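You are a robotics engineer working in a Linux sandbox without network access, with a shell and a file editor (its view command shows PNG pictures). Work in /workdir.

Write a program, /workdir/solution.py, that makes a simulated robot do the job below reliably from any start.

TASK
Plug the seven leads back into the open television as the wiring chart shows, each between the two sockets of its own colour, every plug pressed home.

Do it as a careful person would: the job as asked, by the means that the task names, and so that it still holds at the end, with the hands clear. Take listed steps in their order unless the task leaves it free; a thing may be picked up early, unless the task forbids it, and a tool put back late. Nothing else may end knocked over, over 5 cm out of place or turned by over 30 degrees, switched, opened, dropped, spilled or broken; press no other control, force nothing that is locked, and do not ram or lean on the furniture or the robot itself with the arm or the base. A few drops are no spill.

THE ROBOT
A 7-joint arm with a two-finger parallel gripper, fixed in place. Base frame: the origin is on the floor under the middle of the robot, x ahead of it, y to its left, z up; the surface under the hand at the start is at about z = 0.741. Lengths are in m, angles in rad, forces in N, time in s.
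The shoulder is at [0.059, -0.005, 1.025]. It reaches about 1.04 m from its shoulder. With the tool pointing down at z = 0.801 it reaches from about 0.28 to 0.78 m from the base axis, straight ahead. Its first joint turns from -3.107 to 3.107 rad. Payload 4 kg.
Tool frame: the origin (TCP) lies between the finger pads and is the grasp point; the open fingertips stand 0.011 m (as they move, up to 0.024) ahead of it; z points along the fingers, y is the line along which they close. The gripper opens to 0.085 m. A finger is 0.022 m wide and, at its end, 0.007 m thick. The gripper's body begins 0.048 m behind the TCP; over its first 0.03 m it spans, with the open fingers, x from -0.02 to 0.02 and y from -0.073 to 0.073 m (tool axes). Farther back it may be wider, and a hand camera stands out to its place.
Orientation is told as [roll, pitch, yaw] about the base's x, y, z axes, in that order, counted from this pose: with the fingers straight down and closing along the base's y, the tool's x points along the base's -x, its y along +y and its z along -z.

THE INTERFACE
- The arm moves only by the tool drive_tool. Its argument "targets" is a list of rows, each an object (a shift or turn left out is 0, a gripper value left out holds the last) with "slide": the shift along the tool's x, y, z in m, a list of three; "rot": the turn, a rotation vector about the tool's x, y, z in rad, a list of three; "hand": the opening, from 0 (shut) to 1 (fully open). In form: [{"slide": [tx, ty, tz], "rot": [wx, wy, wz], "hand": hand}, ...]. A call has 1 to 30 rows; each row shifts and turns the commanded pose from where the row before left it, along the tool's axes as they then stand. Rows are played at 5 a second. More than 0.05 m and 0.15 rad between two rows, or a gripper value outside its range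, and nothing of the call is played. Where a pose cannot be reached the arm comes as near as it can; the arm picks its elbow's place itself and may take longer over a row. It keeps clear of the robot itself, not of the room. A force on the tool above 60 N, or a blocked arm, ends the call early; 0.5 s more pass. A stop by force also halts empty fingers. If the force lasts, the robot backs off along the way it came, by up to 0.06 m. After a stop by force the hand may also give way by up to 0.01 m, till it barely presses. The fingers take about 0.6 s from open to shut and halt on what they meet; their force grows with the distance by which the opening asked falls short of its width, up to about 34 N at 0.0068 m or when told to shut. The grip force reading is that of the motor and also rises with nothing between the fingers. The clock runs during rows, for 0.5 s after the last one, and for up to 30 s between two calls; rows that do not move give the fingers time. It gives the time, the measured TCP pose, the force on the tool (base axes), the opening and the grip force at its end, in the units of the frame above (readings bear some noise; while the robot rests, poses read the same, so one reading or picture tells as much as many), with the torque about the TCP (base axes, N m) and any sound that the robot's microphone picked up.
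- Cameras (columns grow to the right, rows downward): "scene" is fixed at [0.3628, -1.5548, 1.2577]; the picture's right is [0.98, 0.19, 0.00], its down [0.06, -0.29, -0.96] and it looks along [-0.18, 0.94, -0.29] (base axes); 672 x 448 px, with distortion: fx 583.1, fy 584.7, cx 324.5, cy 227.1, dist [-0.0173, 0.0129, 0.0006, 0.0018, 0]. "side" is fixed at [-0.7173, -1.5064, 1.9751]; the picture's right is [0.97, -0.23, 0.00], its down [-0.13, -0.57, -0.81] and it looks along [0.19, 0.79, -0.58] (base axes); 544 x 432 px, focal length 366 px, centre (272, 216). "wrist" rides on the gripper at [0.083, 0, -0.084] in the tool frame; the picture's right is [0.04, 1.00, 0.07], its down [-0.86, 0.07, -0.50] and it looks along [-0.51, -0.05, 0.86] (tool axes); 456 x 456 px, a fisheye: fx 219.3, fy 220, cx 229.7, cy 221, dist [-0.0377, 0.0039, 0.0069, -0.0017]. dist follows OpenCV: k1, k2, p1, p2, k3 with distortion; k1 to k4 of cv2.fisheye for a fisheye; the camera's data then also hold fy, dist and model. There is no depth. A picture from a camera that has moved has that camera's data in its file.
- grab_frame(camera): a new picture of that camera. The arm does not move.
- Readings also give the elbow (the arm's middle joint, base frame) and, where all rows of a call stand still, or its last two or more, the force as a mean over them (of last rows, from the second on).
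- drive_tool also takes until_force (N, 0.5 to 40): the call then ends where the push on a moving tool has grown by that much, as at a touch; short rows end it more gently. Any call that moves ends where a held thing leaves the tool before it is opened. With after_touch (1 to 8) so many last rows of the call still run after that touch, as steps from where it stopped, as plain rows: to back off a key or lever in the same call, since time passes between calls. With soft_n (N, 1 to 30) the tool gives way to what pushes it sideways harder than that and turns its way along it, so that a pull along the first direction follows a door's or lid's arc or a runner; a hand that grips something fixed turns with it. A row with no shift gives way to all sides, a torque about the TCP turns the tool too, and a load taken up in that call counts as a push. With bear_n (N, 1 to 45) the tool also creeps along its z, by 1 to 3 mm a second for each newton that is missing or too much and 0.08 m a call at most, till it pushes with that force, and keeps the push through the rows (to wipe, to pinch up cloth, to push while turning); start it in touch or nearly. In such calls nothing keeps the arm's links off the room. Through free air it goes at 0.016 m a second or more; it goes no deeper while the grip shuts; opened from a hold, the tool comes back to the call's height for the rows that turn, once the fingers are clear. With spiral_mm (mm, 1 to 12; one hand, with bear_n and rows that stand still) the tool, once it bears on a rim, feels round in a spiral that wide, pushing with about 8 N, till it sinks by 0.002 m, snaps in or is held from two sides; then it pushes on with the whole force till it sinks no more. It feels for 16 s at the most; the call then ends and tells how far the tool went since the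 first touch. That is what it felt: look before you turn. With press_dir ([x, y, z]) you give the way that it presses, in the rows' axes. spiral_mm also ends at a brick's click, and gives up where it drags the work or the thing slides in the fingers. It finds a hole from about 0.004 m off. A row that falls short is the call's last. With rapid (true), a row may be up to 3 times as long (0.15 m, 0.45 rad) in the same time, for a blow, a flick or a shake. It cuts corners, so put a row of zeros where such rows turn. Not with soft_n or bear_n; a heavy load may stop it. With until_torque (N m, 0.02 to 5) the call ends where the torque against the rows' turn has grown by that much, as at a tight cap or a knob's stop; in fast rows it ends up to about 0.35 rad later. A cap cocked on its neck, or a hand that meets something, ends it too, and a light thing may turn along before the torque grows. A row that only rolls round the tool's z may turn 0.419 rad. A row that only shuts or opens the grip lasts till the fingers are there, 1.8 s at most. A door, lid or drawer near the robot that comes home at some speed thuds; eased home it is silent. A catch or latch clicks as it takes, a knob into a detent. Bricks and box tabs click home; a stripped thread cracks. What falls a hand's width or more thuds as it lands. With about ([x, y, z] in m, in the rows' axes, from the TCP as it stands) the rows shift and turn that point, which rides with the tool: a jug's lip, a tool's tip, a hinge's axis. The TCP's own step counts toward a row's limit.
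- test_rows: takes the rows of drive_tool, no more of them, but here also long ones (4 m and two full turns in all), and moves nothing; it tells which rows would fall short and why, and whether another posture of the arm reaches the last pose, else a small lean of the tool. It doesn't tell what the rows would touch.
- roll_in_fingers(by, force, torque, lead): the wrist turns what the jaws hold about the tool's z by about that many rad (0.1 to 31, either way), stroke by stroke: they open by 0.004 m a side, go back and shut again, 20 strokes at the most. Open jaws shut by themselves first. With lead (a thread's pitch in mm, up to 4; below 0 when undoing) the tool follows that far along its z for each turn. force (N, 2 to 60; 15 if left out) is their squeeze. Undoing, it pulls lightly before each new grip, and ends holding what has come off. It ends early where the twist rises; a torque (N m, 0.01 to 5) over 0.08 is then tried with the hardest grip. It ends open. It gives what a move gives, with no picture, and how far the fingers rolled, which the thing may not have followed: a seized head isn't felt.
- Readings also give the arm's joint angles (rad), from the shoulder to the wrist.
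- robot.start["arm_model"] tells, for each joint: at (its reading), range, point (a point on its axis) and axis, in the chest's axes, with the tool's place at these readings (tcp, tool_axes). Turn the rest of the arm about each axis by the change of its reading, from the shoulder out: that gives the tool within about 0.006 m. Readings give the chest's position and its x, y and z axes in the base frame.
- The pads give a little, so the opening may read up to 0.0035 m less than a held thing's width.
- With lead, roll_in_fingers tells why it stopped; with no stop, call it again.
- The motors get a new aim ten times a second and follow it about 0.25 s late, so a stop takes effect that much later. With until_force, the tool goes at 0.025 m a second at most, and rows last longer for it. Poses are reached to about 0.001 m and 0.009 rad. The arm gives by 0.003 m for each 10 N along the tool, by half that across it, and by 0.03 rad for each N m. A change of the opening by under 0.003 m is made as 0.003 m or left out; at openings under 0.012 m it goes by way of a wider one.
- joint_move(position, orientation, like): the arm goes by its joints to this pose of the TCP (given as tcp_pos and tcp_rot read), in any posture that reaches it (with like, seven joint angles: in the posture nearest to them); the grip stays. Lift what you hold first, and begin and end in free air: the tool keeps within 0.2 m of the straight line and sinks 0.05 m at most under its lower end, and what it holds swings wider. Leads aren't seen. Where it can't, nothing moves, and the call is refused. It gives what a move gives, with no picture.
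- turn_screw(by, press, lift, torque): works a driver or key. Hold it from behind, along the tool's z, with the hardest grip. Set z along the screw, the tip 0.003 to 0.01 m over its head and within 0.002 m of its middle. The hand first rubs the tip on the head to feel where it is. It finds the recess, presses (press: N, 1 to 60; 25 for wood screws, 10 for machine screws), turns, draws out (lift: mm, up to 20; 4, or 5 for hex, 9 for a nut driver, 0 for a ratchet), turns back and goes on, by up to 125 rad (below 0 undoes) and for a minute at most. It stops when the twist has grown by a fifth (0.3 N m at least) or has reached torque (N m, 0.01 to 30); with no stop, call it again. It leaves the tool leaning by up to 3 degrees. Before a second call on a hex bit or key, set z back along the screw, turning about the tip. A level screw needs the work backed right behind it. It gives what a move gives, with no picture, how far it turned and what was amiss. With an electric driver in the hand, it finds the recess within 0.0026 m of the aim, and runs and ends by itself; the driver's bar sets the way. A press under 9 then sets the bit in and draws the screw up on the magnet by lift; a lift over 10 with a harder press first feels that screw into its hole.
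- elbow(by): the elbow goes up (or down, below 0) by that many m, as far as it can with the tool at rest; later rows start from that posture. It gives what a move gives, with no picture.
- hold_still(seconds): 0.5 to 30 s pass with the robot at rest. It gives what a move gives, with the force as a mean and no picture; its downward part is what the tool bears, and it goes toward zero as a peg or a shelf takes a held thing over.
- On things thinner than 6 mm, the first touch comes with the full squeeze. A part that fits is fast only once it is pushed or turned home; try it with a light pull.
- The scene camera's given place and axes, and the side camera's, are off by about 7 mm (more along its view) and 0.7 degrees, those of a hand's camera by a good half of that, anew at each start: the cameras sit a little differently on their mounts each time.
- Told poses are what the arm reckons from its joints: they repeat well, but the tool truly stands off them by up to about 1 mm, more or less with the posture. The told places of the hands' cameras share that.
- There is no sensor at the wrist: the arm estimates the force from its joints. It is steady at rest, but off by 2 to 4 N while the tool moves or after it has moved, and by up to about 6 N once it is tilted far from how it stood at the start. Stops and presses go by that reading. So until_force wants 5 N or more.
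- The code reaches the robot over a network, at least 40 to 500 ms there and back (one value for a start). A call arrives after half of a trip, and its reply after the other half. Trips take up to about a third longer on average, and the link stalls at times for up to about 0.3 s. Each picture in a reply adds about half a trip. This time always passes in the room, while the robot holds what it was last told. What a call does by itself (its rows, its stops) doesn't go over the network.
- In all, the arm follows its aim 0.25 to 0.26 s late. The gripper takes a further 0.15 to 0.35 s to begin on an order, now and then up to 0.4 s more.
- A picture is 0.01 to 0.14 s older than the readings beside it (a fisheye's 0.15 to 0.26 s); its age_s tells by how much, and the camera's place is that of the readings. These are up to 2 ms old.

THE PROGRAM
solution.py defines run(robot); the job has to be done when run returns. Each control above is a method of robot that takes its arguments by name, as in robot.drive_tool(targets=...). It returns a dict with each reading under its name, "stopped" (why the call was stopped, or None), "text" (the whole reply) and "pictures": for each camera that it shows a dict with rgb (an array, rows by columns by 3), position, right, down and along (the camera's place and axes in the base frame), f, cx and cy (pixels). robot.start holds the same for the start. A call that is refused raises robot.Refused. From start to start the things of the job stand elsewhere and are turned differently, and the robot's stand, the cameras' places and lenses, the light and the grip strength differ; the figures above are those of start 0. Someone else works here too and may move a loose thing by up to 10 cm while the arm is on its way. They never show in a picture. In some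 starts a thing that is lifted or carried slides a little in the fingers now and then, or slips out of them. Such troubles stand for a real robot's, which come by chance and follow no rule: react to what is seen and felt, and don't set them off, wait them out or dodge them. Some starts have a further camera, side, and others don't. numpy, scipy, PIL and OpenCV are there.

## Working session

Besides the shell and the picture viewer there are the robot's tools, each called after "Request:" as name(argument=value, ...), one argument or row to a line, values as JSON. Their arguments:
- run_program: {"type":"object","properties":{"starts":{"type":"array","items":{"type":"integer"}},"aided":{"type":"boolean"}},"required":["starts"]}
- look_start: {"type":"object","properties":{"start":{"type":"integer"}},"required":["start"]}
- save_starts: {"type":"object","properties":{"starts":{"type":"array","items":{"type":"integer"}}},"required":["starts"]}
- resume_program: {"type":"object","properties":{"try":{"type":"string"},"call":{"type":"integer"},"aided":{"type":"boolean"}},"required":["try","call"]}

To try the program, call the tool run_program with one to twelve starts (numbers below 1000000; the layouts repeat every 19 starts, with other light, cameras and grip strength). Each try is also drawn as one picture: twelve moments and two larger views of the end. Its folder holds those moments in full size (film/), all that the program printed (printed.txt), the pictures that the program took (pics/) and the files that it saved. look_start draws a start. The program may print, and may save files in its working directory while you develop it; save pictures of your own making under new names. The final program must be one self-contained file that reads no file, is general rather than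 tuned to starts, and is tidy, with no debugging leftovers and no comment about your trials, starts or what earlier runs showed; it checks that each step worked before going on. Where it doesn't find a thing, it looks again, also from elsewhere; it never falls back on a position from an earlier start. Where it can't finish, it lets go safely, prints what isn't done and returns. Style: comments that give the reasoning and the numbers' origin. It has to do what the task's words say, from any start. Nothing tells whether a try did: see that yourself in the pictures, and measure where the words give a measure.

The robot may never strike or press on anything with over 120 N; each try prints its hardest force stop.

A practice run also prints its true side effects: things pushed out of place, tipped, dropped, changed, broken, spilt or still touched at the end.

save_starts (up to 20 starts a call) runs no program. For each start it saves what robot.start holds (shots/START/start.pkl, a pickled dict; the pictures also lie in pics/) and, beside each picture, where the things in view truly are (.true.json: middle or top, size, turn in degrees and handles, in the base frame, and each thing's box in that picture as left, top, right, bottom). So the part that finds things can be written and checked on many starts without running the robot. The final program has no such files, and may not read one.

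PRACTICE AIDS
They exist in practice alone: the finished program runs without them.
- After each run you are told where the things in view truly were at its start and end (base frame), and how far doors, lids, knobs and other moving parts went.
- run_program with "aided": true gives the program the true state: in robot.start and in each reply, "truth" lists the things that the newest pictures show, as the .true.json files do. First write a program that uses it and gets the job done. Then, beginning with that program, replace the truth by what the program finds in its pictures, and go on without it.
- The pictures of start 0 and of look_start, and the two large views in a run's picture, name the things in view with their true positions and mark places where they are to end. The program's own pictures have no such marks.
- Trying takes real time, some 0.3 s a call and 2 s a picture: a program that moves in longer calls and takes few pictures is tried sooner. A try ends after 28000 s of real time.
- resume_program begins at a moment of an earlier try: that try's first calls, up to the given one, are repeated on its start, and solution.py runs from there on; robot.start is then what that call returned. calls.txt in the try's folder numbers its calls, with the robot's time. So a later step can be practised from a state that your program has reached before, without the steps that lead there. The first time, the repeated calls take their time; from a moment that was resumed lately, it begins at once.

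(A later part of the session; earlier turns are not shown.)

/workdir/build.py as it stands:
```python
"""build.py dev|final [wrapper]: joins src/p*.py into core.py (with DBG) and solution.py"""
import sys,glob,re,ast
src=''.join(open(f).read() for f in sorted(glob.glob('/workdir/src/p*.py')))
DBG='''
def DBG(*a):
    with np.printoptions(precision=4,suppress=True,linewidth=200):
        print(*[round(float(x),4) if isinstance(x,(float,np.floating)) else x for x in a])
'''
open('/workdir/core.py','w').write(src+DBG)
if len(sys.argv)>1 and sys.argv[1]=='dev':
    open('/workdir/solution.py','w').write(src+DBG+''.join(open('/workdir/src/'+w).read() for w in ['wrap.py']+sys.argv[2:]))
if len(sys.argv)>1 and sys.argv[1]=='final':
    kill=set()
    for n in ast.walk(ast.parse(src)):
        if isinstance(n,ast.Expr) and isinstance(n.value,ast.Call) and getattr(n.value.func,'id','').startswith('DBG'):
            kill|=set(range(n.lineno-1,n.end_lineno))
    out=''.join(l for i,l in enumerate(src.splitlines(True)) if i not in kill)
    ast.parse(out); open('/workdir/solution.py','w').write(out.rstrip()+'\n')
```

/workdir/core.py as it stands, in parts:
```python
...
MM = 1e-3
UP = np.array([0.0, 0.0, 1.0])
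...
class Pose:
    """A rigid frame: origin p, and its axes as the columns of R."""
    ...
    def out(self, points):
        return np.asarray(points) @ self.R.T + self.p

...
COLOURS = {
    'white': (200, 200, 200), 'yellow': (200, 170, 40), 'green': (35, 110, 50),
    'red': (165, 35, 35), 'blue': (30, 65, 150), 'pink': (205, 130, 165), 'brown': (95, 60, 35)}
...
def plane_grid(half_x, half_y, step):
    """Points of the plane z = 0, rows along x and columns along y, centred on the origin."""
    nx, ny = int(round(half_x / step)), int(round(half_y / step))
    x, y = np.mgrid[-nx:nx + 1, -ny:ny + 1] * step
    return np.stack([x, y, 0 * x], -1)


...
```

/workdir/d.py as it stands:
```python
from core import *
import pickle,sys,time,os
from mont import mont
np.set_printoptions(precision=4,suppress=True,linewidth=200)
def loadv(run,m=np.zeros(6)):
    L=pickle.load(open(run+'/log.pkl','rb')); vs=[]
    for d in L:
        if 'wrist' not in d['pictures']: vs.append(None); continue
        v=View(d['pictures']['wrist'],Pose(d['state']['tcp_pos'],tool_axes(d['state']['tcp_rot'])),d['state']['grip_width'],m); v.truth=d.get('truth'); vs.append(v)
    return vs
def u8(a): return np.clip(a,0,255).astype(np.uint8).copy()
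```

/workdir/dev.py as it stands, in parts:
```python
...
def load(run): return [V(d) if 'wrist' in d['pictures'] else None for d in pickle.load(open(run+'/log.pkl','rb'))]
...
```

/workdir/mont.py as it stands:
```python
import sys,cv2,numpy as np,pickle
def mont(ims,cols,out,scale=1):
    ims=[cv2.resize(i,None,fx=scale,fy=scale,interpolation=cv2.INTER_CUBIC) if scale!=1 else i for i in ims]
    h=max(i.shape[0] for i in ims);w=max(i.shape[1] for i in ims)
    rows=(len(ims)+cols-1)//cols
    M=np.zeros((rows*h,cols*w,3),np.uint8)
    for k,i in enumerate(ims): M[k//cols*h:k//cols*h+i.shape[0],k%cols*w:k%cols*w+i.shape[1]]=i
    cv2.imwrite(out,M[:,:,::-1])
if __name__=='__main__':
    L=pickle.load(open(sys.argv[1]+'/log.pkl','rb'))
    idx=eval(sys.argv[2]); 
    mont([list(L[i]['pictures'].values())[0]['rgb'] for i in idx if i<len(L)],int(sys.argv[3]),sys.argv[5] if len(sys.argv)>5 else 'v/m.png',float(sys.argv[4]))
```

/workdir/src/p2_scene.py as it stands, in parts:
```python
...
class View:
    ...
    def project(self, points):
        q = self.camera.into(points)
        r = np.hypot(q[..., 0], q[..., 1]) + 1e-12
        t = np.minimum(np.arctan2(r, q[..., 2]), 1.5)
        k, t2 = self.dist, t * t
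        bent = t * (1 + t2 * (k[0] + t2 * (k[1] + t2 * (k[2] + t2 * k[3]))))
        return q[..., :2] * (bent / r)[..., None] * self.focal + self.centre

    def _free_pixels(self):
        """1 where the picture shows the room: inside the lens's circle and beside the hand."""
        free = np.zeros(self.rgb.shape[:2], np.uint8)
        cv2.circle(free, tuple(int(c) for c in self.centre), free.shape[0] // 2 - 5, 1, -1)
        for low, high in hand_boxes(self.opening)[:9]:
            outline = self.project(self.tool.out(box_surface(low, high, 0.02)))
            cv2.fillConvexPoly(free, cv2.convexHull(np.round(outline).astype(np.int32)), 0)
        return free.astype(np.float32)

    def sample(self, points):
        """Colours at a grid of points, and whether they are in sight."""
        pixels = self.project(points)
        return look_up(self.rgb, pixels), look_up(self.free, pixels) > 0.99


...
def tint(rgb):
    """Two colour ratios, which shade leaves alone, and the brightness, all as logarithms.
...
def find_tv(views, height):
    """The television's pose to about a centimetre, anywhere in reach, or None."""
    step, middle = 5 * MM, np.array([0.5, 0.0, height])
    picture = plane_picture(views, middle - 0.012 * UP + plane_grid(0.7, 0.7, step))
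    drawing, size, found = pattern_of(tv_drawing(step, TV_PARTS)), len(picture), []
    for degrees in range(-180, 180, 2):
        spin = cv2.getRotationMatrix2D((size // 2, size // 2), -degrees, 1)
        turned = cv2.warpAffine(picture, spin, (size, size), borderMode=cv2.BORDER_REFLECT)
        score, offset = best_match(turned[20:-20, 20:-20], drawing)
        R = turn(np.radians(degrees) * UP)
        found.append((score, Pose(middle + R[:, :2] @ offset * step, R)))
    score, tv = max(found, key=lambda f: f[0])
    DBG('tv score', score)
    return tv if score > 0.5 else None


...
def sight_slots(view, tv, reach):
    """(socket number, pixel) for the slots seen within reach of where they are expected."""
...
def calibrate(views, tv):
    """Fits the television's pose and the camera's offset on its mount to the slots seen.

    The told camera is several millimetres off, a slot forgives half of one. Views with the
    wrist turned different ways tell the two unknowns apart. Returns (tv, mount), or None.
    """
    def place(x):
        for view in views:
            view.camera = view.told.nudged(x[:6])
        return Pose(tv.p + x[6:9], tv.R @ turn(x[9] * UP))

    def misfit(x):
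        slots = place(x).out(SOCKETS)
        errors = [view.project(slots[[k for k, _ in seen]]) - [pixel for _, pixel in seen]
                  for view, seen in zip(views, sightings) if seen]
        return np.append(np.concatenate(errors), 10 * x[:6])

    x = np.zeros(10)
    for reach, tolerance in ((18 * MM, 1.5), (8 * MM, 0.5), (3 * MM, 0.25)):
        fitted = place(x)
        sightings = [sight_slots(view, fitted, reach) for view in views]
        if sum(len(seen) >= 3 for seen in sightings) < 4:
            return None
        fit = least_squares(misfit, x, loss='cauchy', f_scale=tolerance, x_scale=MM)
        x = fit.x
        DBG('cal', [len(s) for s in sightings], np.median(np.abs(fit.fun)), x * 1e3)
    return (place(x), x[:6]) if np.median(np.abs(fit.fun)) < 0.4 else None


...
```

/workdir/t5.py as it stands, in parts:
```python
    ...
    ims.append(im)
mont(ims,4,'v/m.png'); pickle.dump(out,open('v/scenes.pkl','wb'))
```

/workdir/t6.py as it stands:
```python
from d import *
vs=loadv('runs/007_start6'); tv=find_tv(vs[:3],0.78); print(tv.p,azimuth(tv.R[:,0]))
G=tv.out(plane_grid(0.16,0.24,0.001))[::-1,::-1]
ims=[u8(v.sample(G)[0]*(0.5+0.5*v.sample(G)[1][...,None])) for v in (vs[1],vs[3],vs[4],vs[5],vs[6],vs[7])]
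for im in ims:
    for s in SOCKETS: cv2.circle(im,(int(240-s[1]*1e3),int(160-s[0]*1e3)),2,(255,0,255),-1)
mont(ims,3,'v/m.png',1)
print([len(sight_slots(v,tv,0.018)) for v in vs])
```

View /workdir/v/m.png

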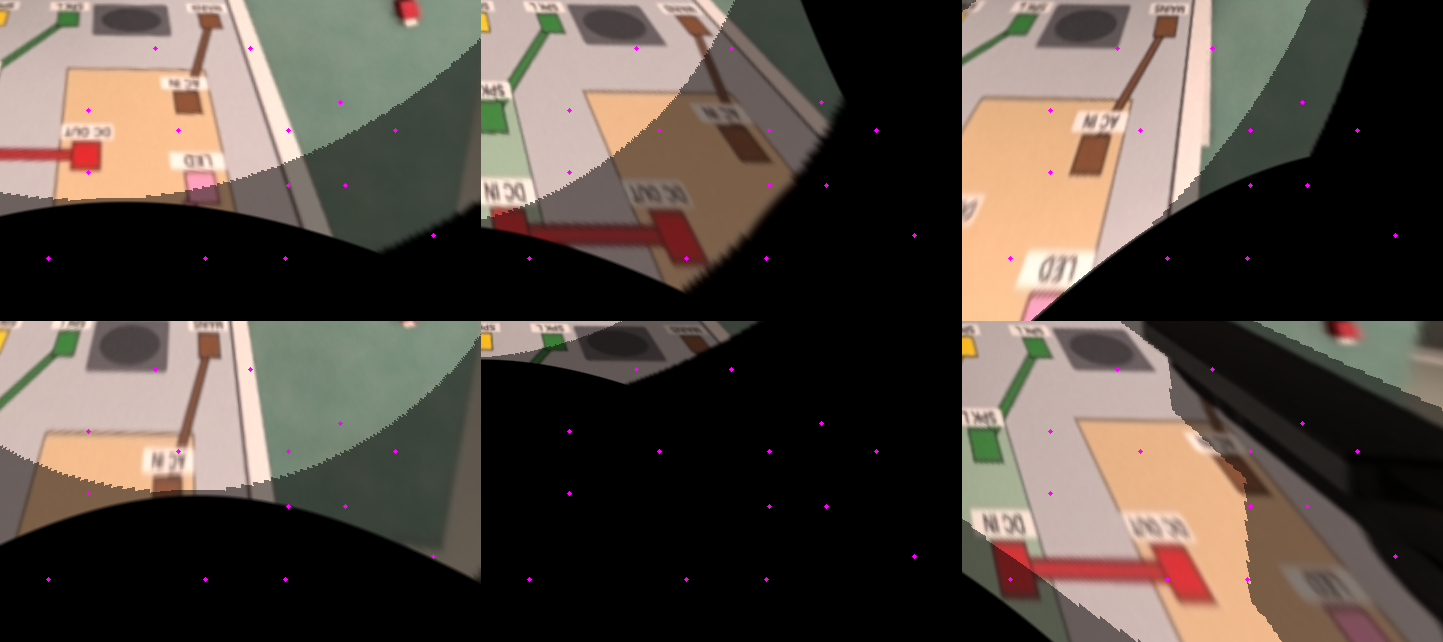

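```bash
cd /workdir && python3 - <<'EOF'
s=open('src/p2_scene.py').read()
s=s.replace("for degrees in range(-180, 180, 2):","for degrees in range(-60, 61, 2):")
s=s.replace("""    score, tv = max(found, key=lambda f: f[0])
    DBG('tv score', score)
    return tv if score > 0.5 else None
""","""    # The chart shows the same shapes, but only the real thing has slots.
    for score, tv in sorted(found, key=lambda f: -f[0])[:20]:
        DBG('tv score', score, sum(len(sight_slots(view, tv, 18 * MM)) for view in views))
        if max(len(sight_slots(view, tv, 18 * MM)) for view in views) >= 5:
            return tv
    return None
""")
open('src/p2_scene.py','w').write(s)
EOF
python3 build.py; python3 t6.py; cp v/m.png v/m2.png;  python3 t5.py | awk '!/^cal/ || ++n%3==0' | tail -10
```

```text
tv score 0.6249 17
[ 0.4184 -0.0951  0.78  ] -0.20943951023931953
[4, 10, 3, 10, 10, 9, 13, 10, 10, 3, 7, 2, 2]
tv score 0.6249 17
cal [4, 10, 3, 11, 11, 11, 13, 11, 12] 0.1048 [ 2.7623 -2.732   4.8092  3.7754 -3.7098 -4.1171  0.9627 -3.5794 -4.3663 10.1213]
[0.5105, -0.1872, 0.9947] [0.0, 0.0, 0.0] [0.021, 0.515, 0.677, 1.438, -0.326, 1.302, -2.463]
chart score 0.8367 0.249 0.15 [ 0.2505 -0.0099 -0.0405]
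6 [ 0.4194 -0.0987  0.7756] -0.1993 0.4635 0.3418 0.6886 bench -0.0396
tv score 0.7056 10
cal [3, 6, 1, 13, 11, 7, 10, 10, 11] 0.071 [ 0.3165 -1.656   5.4038 -1.5359  2.4742 -3.8785  0.5209 -1.0545 -7.4047 17.5634]
[0.3058, 0.3215, 1.0395] [0.0, 0.0, 0.0] [0.831, 0.248, -0.106, 1.593, 0.026, 1.3, 2.199]
chart score 0.8971 0.271 0.3 [ 0.2414  0.0955 -0.0405]
7 [ 0.373  -0.07    0.7726] -0.2966 0.4534 0.3142 0.6935 bench -0.0396
```

View /workdir/v/m2.png

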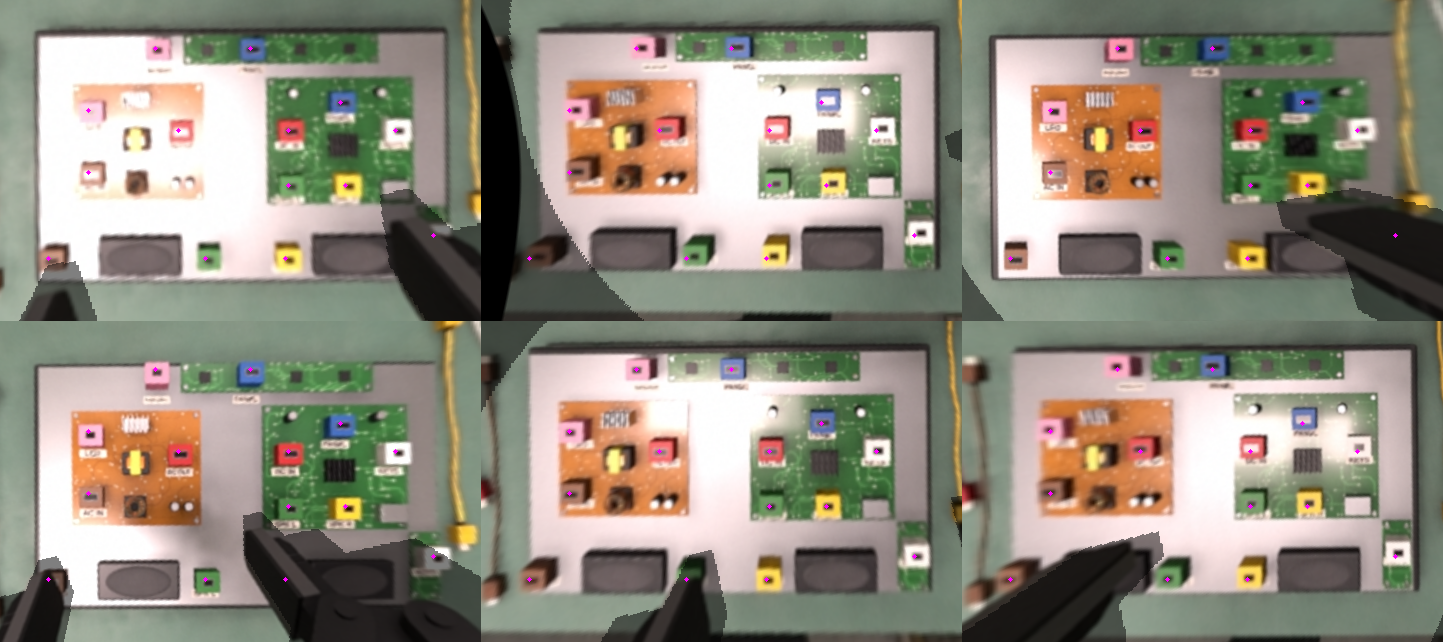

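View /workdir/v/m.png

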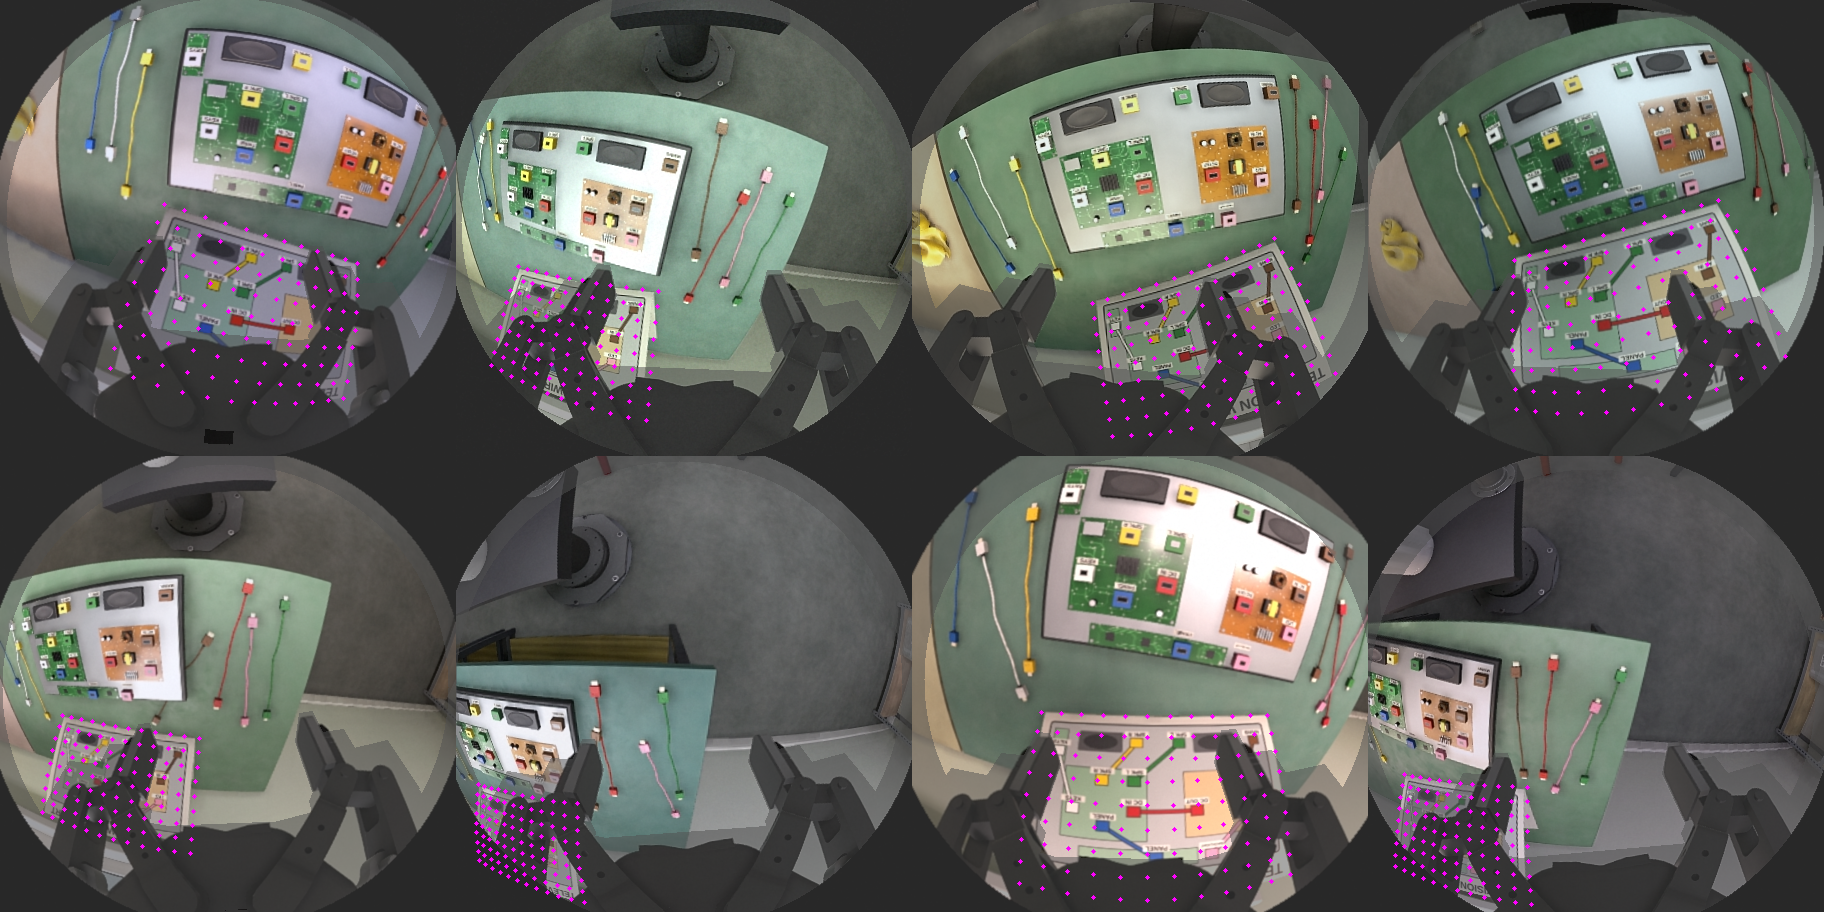

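```bash
cd /workdir && sed -i 's/return Pose(tv.p + x\[6:9\], tv.R @ turn(x\[9\] \* UP))/return tv.nudged(x[6:])/; s/x = np.zeros(10)/x = np.zeros(12)/' src/p2_scene.py && python3 build.py && python3 t5.py | awk '!/^cal/ || ++n%3==0' | grep -E '^cal|bench' | cut -c1-220; cat > t6.py <<'EOF'
from d import *
for s in range(8):
    vs=loadv(f'runs/007_start{s}'); m=np.max([v.rgb.max(2) for v in vs],0)[:250]; v=vs[0]
    Y,X=np.indices(m.shape); r=np.hypot(X-v.centre[0],Y-v.centre[1])
    print(s,v.focal,v.centre,r[m<15].min(),r[m>60].max(),r[m<15].min()/v.focal[0],v.dist)
EOF
python3 t6.py; grep -h -i -E "moved|pushed|place|side eff" runs/007_start*/printed.txt | head
```

```text
cal [2, 11, 4, 12, 12, 10, 12, 12, 12] 0.0635 [ 1.2595  2.3506 -1.6816 -1.8686 -0.8125  2.08   -4.4099 -1.7944  1.9691  0.0486  0.9487 20.9407]
0 [ 0.4271 -0.1279  0.782 ] -0.1187 0.4952 0.3534 0.7135 bench -0.041
cal [1, 11, 9, 12, 8, 11, 14, 14, 11] 0.0943 [ 0.9446  2.7303  2.8131  1.6094  2.9171 -0.0716 -3.2886 -2.2142  5.2867  1.349   1.7007 10.3691]
1 [ 0.5207 -0.2136  0.7853] -0.234 0.4697 0.356 0.6792 bench -0.0413
cal [5, 13, 2, 11, 13, 12, 12, 10, 13] 0.0774 [ -0.7132   7.5983  -1.0772   0.408    0.4076  -9.2761 -11.1974   2.1169  -8.1692   0.0824   1.6142   1.1989]
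2 [ 0.4921 -0.0313  0.7718] 0.2805 0.459 0.36 0.7015 bench -0.0408
cal [6, 9, 1, 9, 13, 12, 10, 7, 12] 0.0924 [ 2.043   2.1067 -0.6635 -6.6781 -2.7849 -2.1184 -7.1708  2.0582 -6.6401 -0.8953 -0.5652 -3.999 ]
3 [0.4561 0.0364 0.7734] 0.2753 0.4677 0.3565 0.7102 bench -0.0404
cal [0, 10, 7, 13, 8, 12, 13, 11, 9] 0.0898 [  0.0692  -0.3694   3.1762  -6.3751   6.5783  -5.1149  -3.192    0.4452   7.0848   9.5094   0.9108 -13.1466]
4 [ 0.46   -0.2065  0.7871] -0.1179 0.4578 0.3412 0.6935 bench -0.0431
cal [4, 11, 2, 9, 12, 13, 10, 10, 13] 0.0698 [-0.5813  0.5675 -0.6924  2.3187  0.1566 -2.7157 -2.8499  0.8246 -9.5188 -1.2108  1.0569 20.059 ]
5 [ 0.4839 -0.0222  0.7705] -0.1196 0.4607 0.3537 0.7056 bench -0.0395
cal [4, 10, 3, 11, 11, 11, 13, 11, 12] 0.1058 [ 2.7808 -2.6818  4.8386  3.9426 -3.8039 -4.0422  1.6593 -3.3001 -4.4019  0.9235 -0.8587  9.8196]
6 [ 0.4194 -0.0987  0.7756] -0.1996 0.4555 0.3378 0.7234 bench -0.0396
cal [3, 6, 1, 13, 11, 7, 10, 10, 11] 0.0636 [ 0.3662 -1.6421  5.3768 -1.5062  2.2962 -3.7895  0.8064 -0.8334 -7.3811  0.9742  0.2921 17.2467]
7 [ 0.373  -0.07    0.7726] -0.2969 0.45 0.3127 0.7054 bench -0.0396
0 [219.3 220. ] [229.7 221. ] 239.17292907016045 239.35849682014634 1.0906198316012787 [-0.0377  0.0039  0.0069 -0.0017]
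1 [214.9 215.7] [228.8 222.5] 237.8762073011927 238.11192746269558 1.106915808753805 [-0.0379  0.0096  0.0122 -0.0022]
2 [217.4 218.1] [230.2 225.7] 248.16391760286183 248.5979283904031 1.1415083606387388 [-0.0236  0.0226  0.0085 -0.0017]
3 [212.  212.7] [223.  225.5] 233.86588036735927 234.48294181027327 1.1031409451290533 [-0.0505  0.0163  0.0098 -0.0004]
4 [217.1 217.8] [225.3 231.9] 240.39321953832226 240.70251348916156 1.1072925819360768 [-0.0393  0.0082  0.0123 -0.0019]
5 [230.8 231.6] [223.9 228.4] 244.1519403977777 244.17938078388192 1.0578506949643747 [-0.0417 -0.0104  0.0078 -0.0026]
6 [226.2 226.9] [235.6 223.9] 259.7205613731805 259.76907052226215 1.1481899264950508 [-0.002   0.0062  0.0075 -0.0017]
7 [223.1 223.8] [224.3 236.9] 244.04118504875362 243.66801185219205 1.0938645676770669 [-0.0351  0.0017  0.0095 -0.002 ]
```

```bash
cd /workdir && python3 - <<'EOF'
s=open('src/p2_scene.py').read()
s=s.replace("""        cv2.circle(free, tuple(int(c) for c in self.centre), free.shape[0] // 2 - 5, 1, -1)
""","""        rim = self.project(self.camera.out((np.tan(1.11), 0, 1)))       # the lens sees 130 degrees
        cv2.circle(free, self.centre.astype(int), int(rim[0] - self.centre[0]), 1, -1)
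""")
open('src/p2_scene.py','w').write(s)
EOF
python3 build.py; cat > t6.py <<'EOF'
from d import *
S=pickle.load(open('v/scenes.pkl','rb'))
ims=[]
for s in range(8):
    p,R,m,cp,cR,col=S[s]; vs=loadv(f'runs/007_start{s}',m); tv=Pose(p,R)
    T={}
    for v in vs:
        for t in v.truth:
            if 'plug' in t['name']: T.setdefault(t['name'].split()[0],set()).add(tuple(t['centre']))
    line=f'{s} '
    for n in COLOURS:
        if n not in T: ims+=[np.zeros((100,100,3),np.uint8)]*2; continue
        c=np.array(sorted(T[n])[-1]); G=c+plane_grid(0.025,0.025,0.0005)[:100,:100]+0.003*UP
        good=sorted([v for v in vs if v.sample(G)[1].all()],key=lambda v:np.linalg.norm(v.camera.p-c))
        ims+=[u8(v.sample(G)[0]) for v in (good*2)[:2]]
        t=np.median([np.median(tint(v.sample(G)[0][42:50,45:55]).reshape(-1,3),0) for v in good[:3]],0)
        line+=f"{n[:3]} {np.round(t*100).astype(int)}/{np.round(col[n][1]*100).astype(int)} "
        if n=='green': line+=f"bench {np.round(100*np.median(tint(ims[-1]).reshape(-1,3),0)).astype(int)} "
    print(line.replace('  ',' '))
mont(ims,14,'v/m.png',1.2)
EOF
python3 t6.py
```

```text
0 gre [-39 12 463]/[-38 14 484] bench [-12 -3 462] red [ 74 40 471]/[ 74 51 473] blu [-37 -71 498]/[-27 -59 486] pin [ 31 -3 539]/[ 24 -1 536] bro [ 25 26 479]/[ 22 25 480] 
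1 yel [ 0 71 529]/[ 0 56 535] gre [-38 18 476]/[-39 14 495] bench [-17  2 494] red [ 58 42 479]/[ 50 48 490] blu [-25 -48 484]/[-23 -40 502] pin [ 18  6 537]/[ 12  5 547] bro [ 13 25 482]/[ 12 30 494] 
2 yel [ -1 45 527]/[ -4 34 535] gre [-34 23 444]/[-37 20 481] bench [-16  7 446] red [ 69 47 452]/[ 60 59 472] blu [-18 -40 492]/[-24 -45 491] pin [ 29  9 518]/[ 11  4 537] bro [ 20 32 457]/[ 18 38 479] 
3 whi [ -3  0 535]/[ -3  0 547] yel [ 6 75 505]/[ 6 67 513] gre [-37 13 472]/[-29 11 476] bench [-18  6 473] red [ 53 34 467]/[ 52 36 466] blu [-26 -52 457]/[-27 -51 467] pin [ 19  2 531]/[ 17  3 526] bro [ 14 25 463]/[ 8 19 474] 
4 yel [ 10 72 513]/[ 2 39 529] gre [-32 17 471]/[-31 20 481] bench [ -9  8 487] red [ 59 38 467]/[ 64 38 472] blu [-27 -58 467]/[-27 -48 476] pin [ 28  7 518]/[ 21  2 533] bro [ 21 32 469]/[ 22 29 480] 
5 whi [ 1  1 550]/[ 0 -1 554] yel [ 11 71 512]/[ 6 74 520] gre [-38 15 478]/[-34 12 479] bench [-17 -7 482] red [ 62 37 480]/[ 59 44 469] blu [-17 -46 488]/[-21 -49 482] pin [ 25  1 541]/[ 24  4 533] bro [ 19 27 478]/[ 17 23 475] 
6 gre [-29 27 467]/[-31 25 471] bench [ -7  5 493] red [ 88 39 466]/[ 80 46 472] blu [-30 -56 455]/[-26 -51 476] pin [ 35  7 531]/[ 28  6 535] bro [ 28 30 466]/[ 22 27 490] 
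7 yel [ 0 46 535]/[ 3 41 534] gre [-34 13 453]/[-35 16 467] bench [-11  3 468] red [ 73 47 447]/[ 76 61 458] blu [-31 -69 459]/[-27 -58 476] pin [ 34  4 513]/[ 30  6 516] bro [ 23 31 447]/[ 18 24 464] 
```

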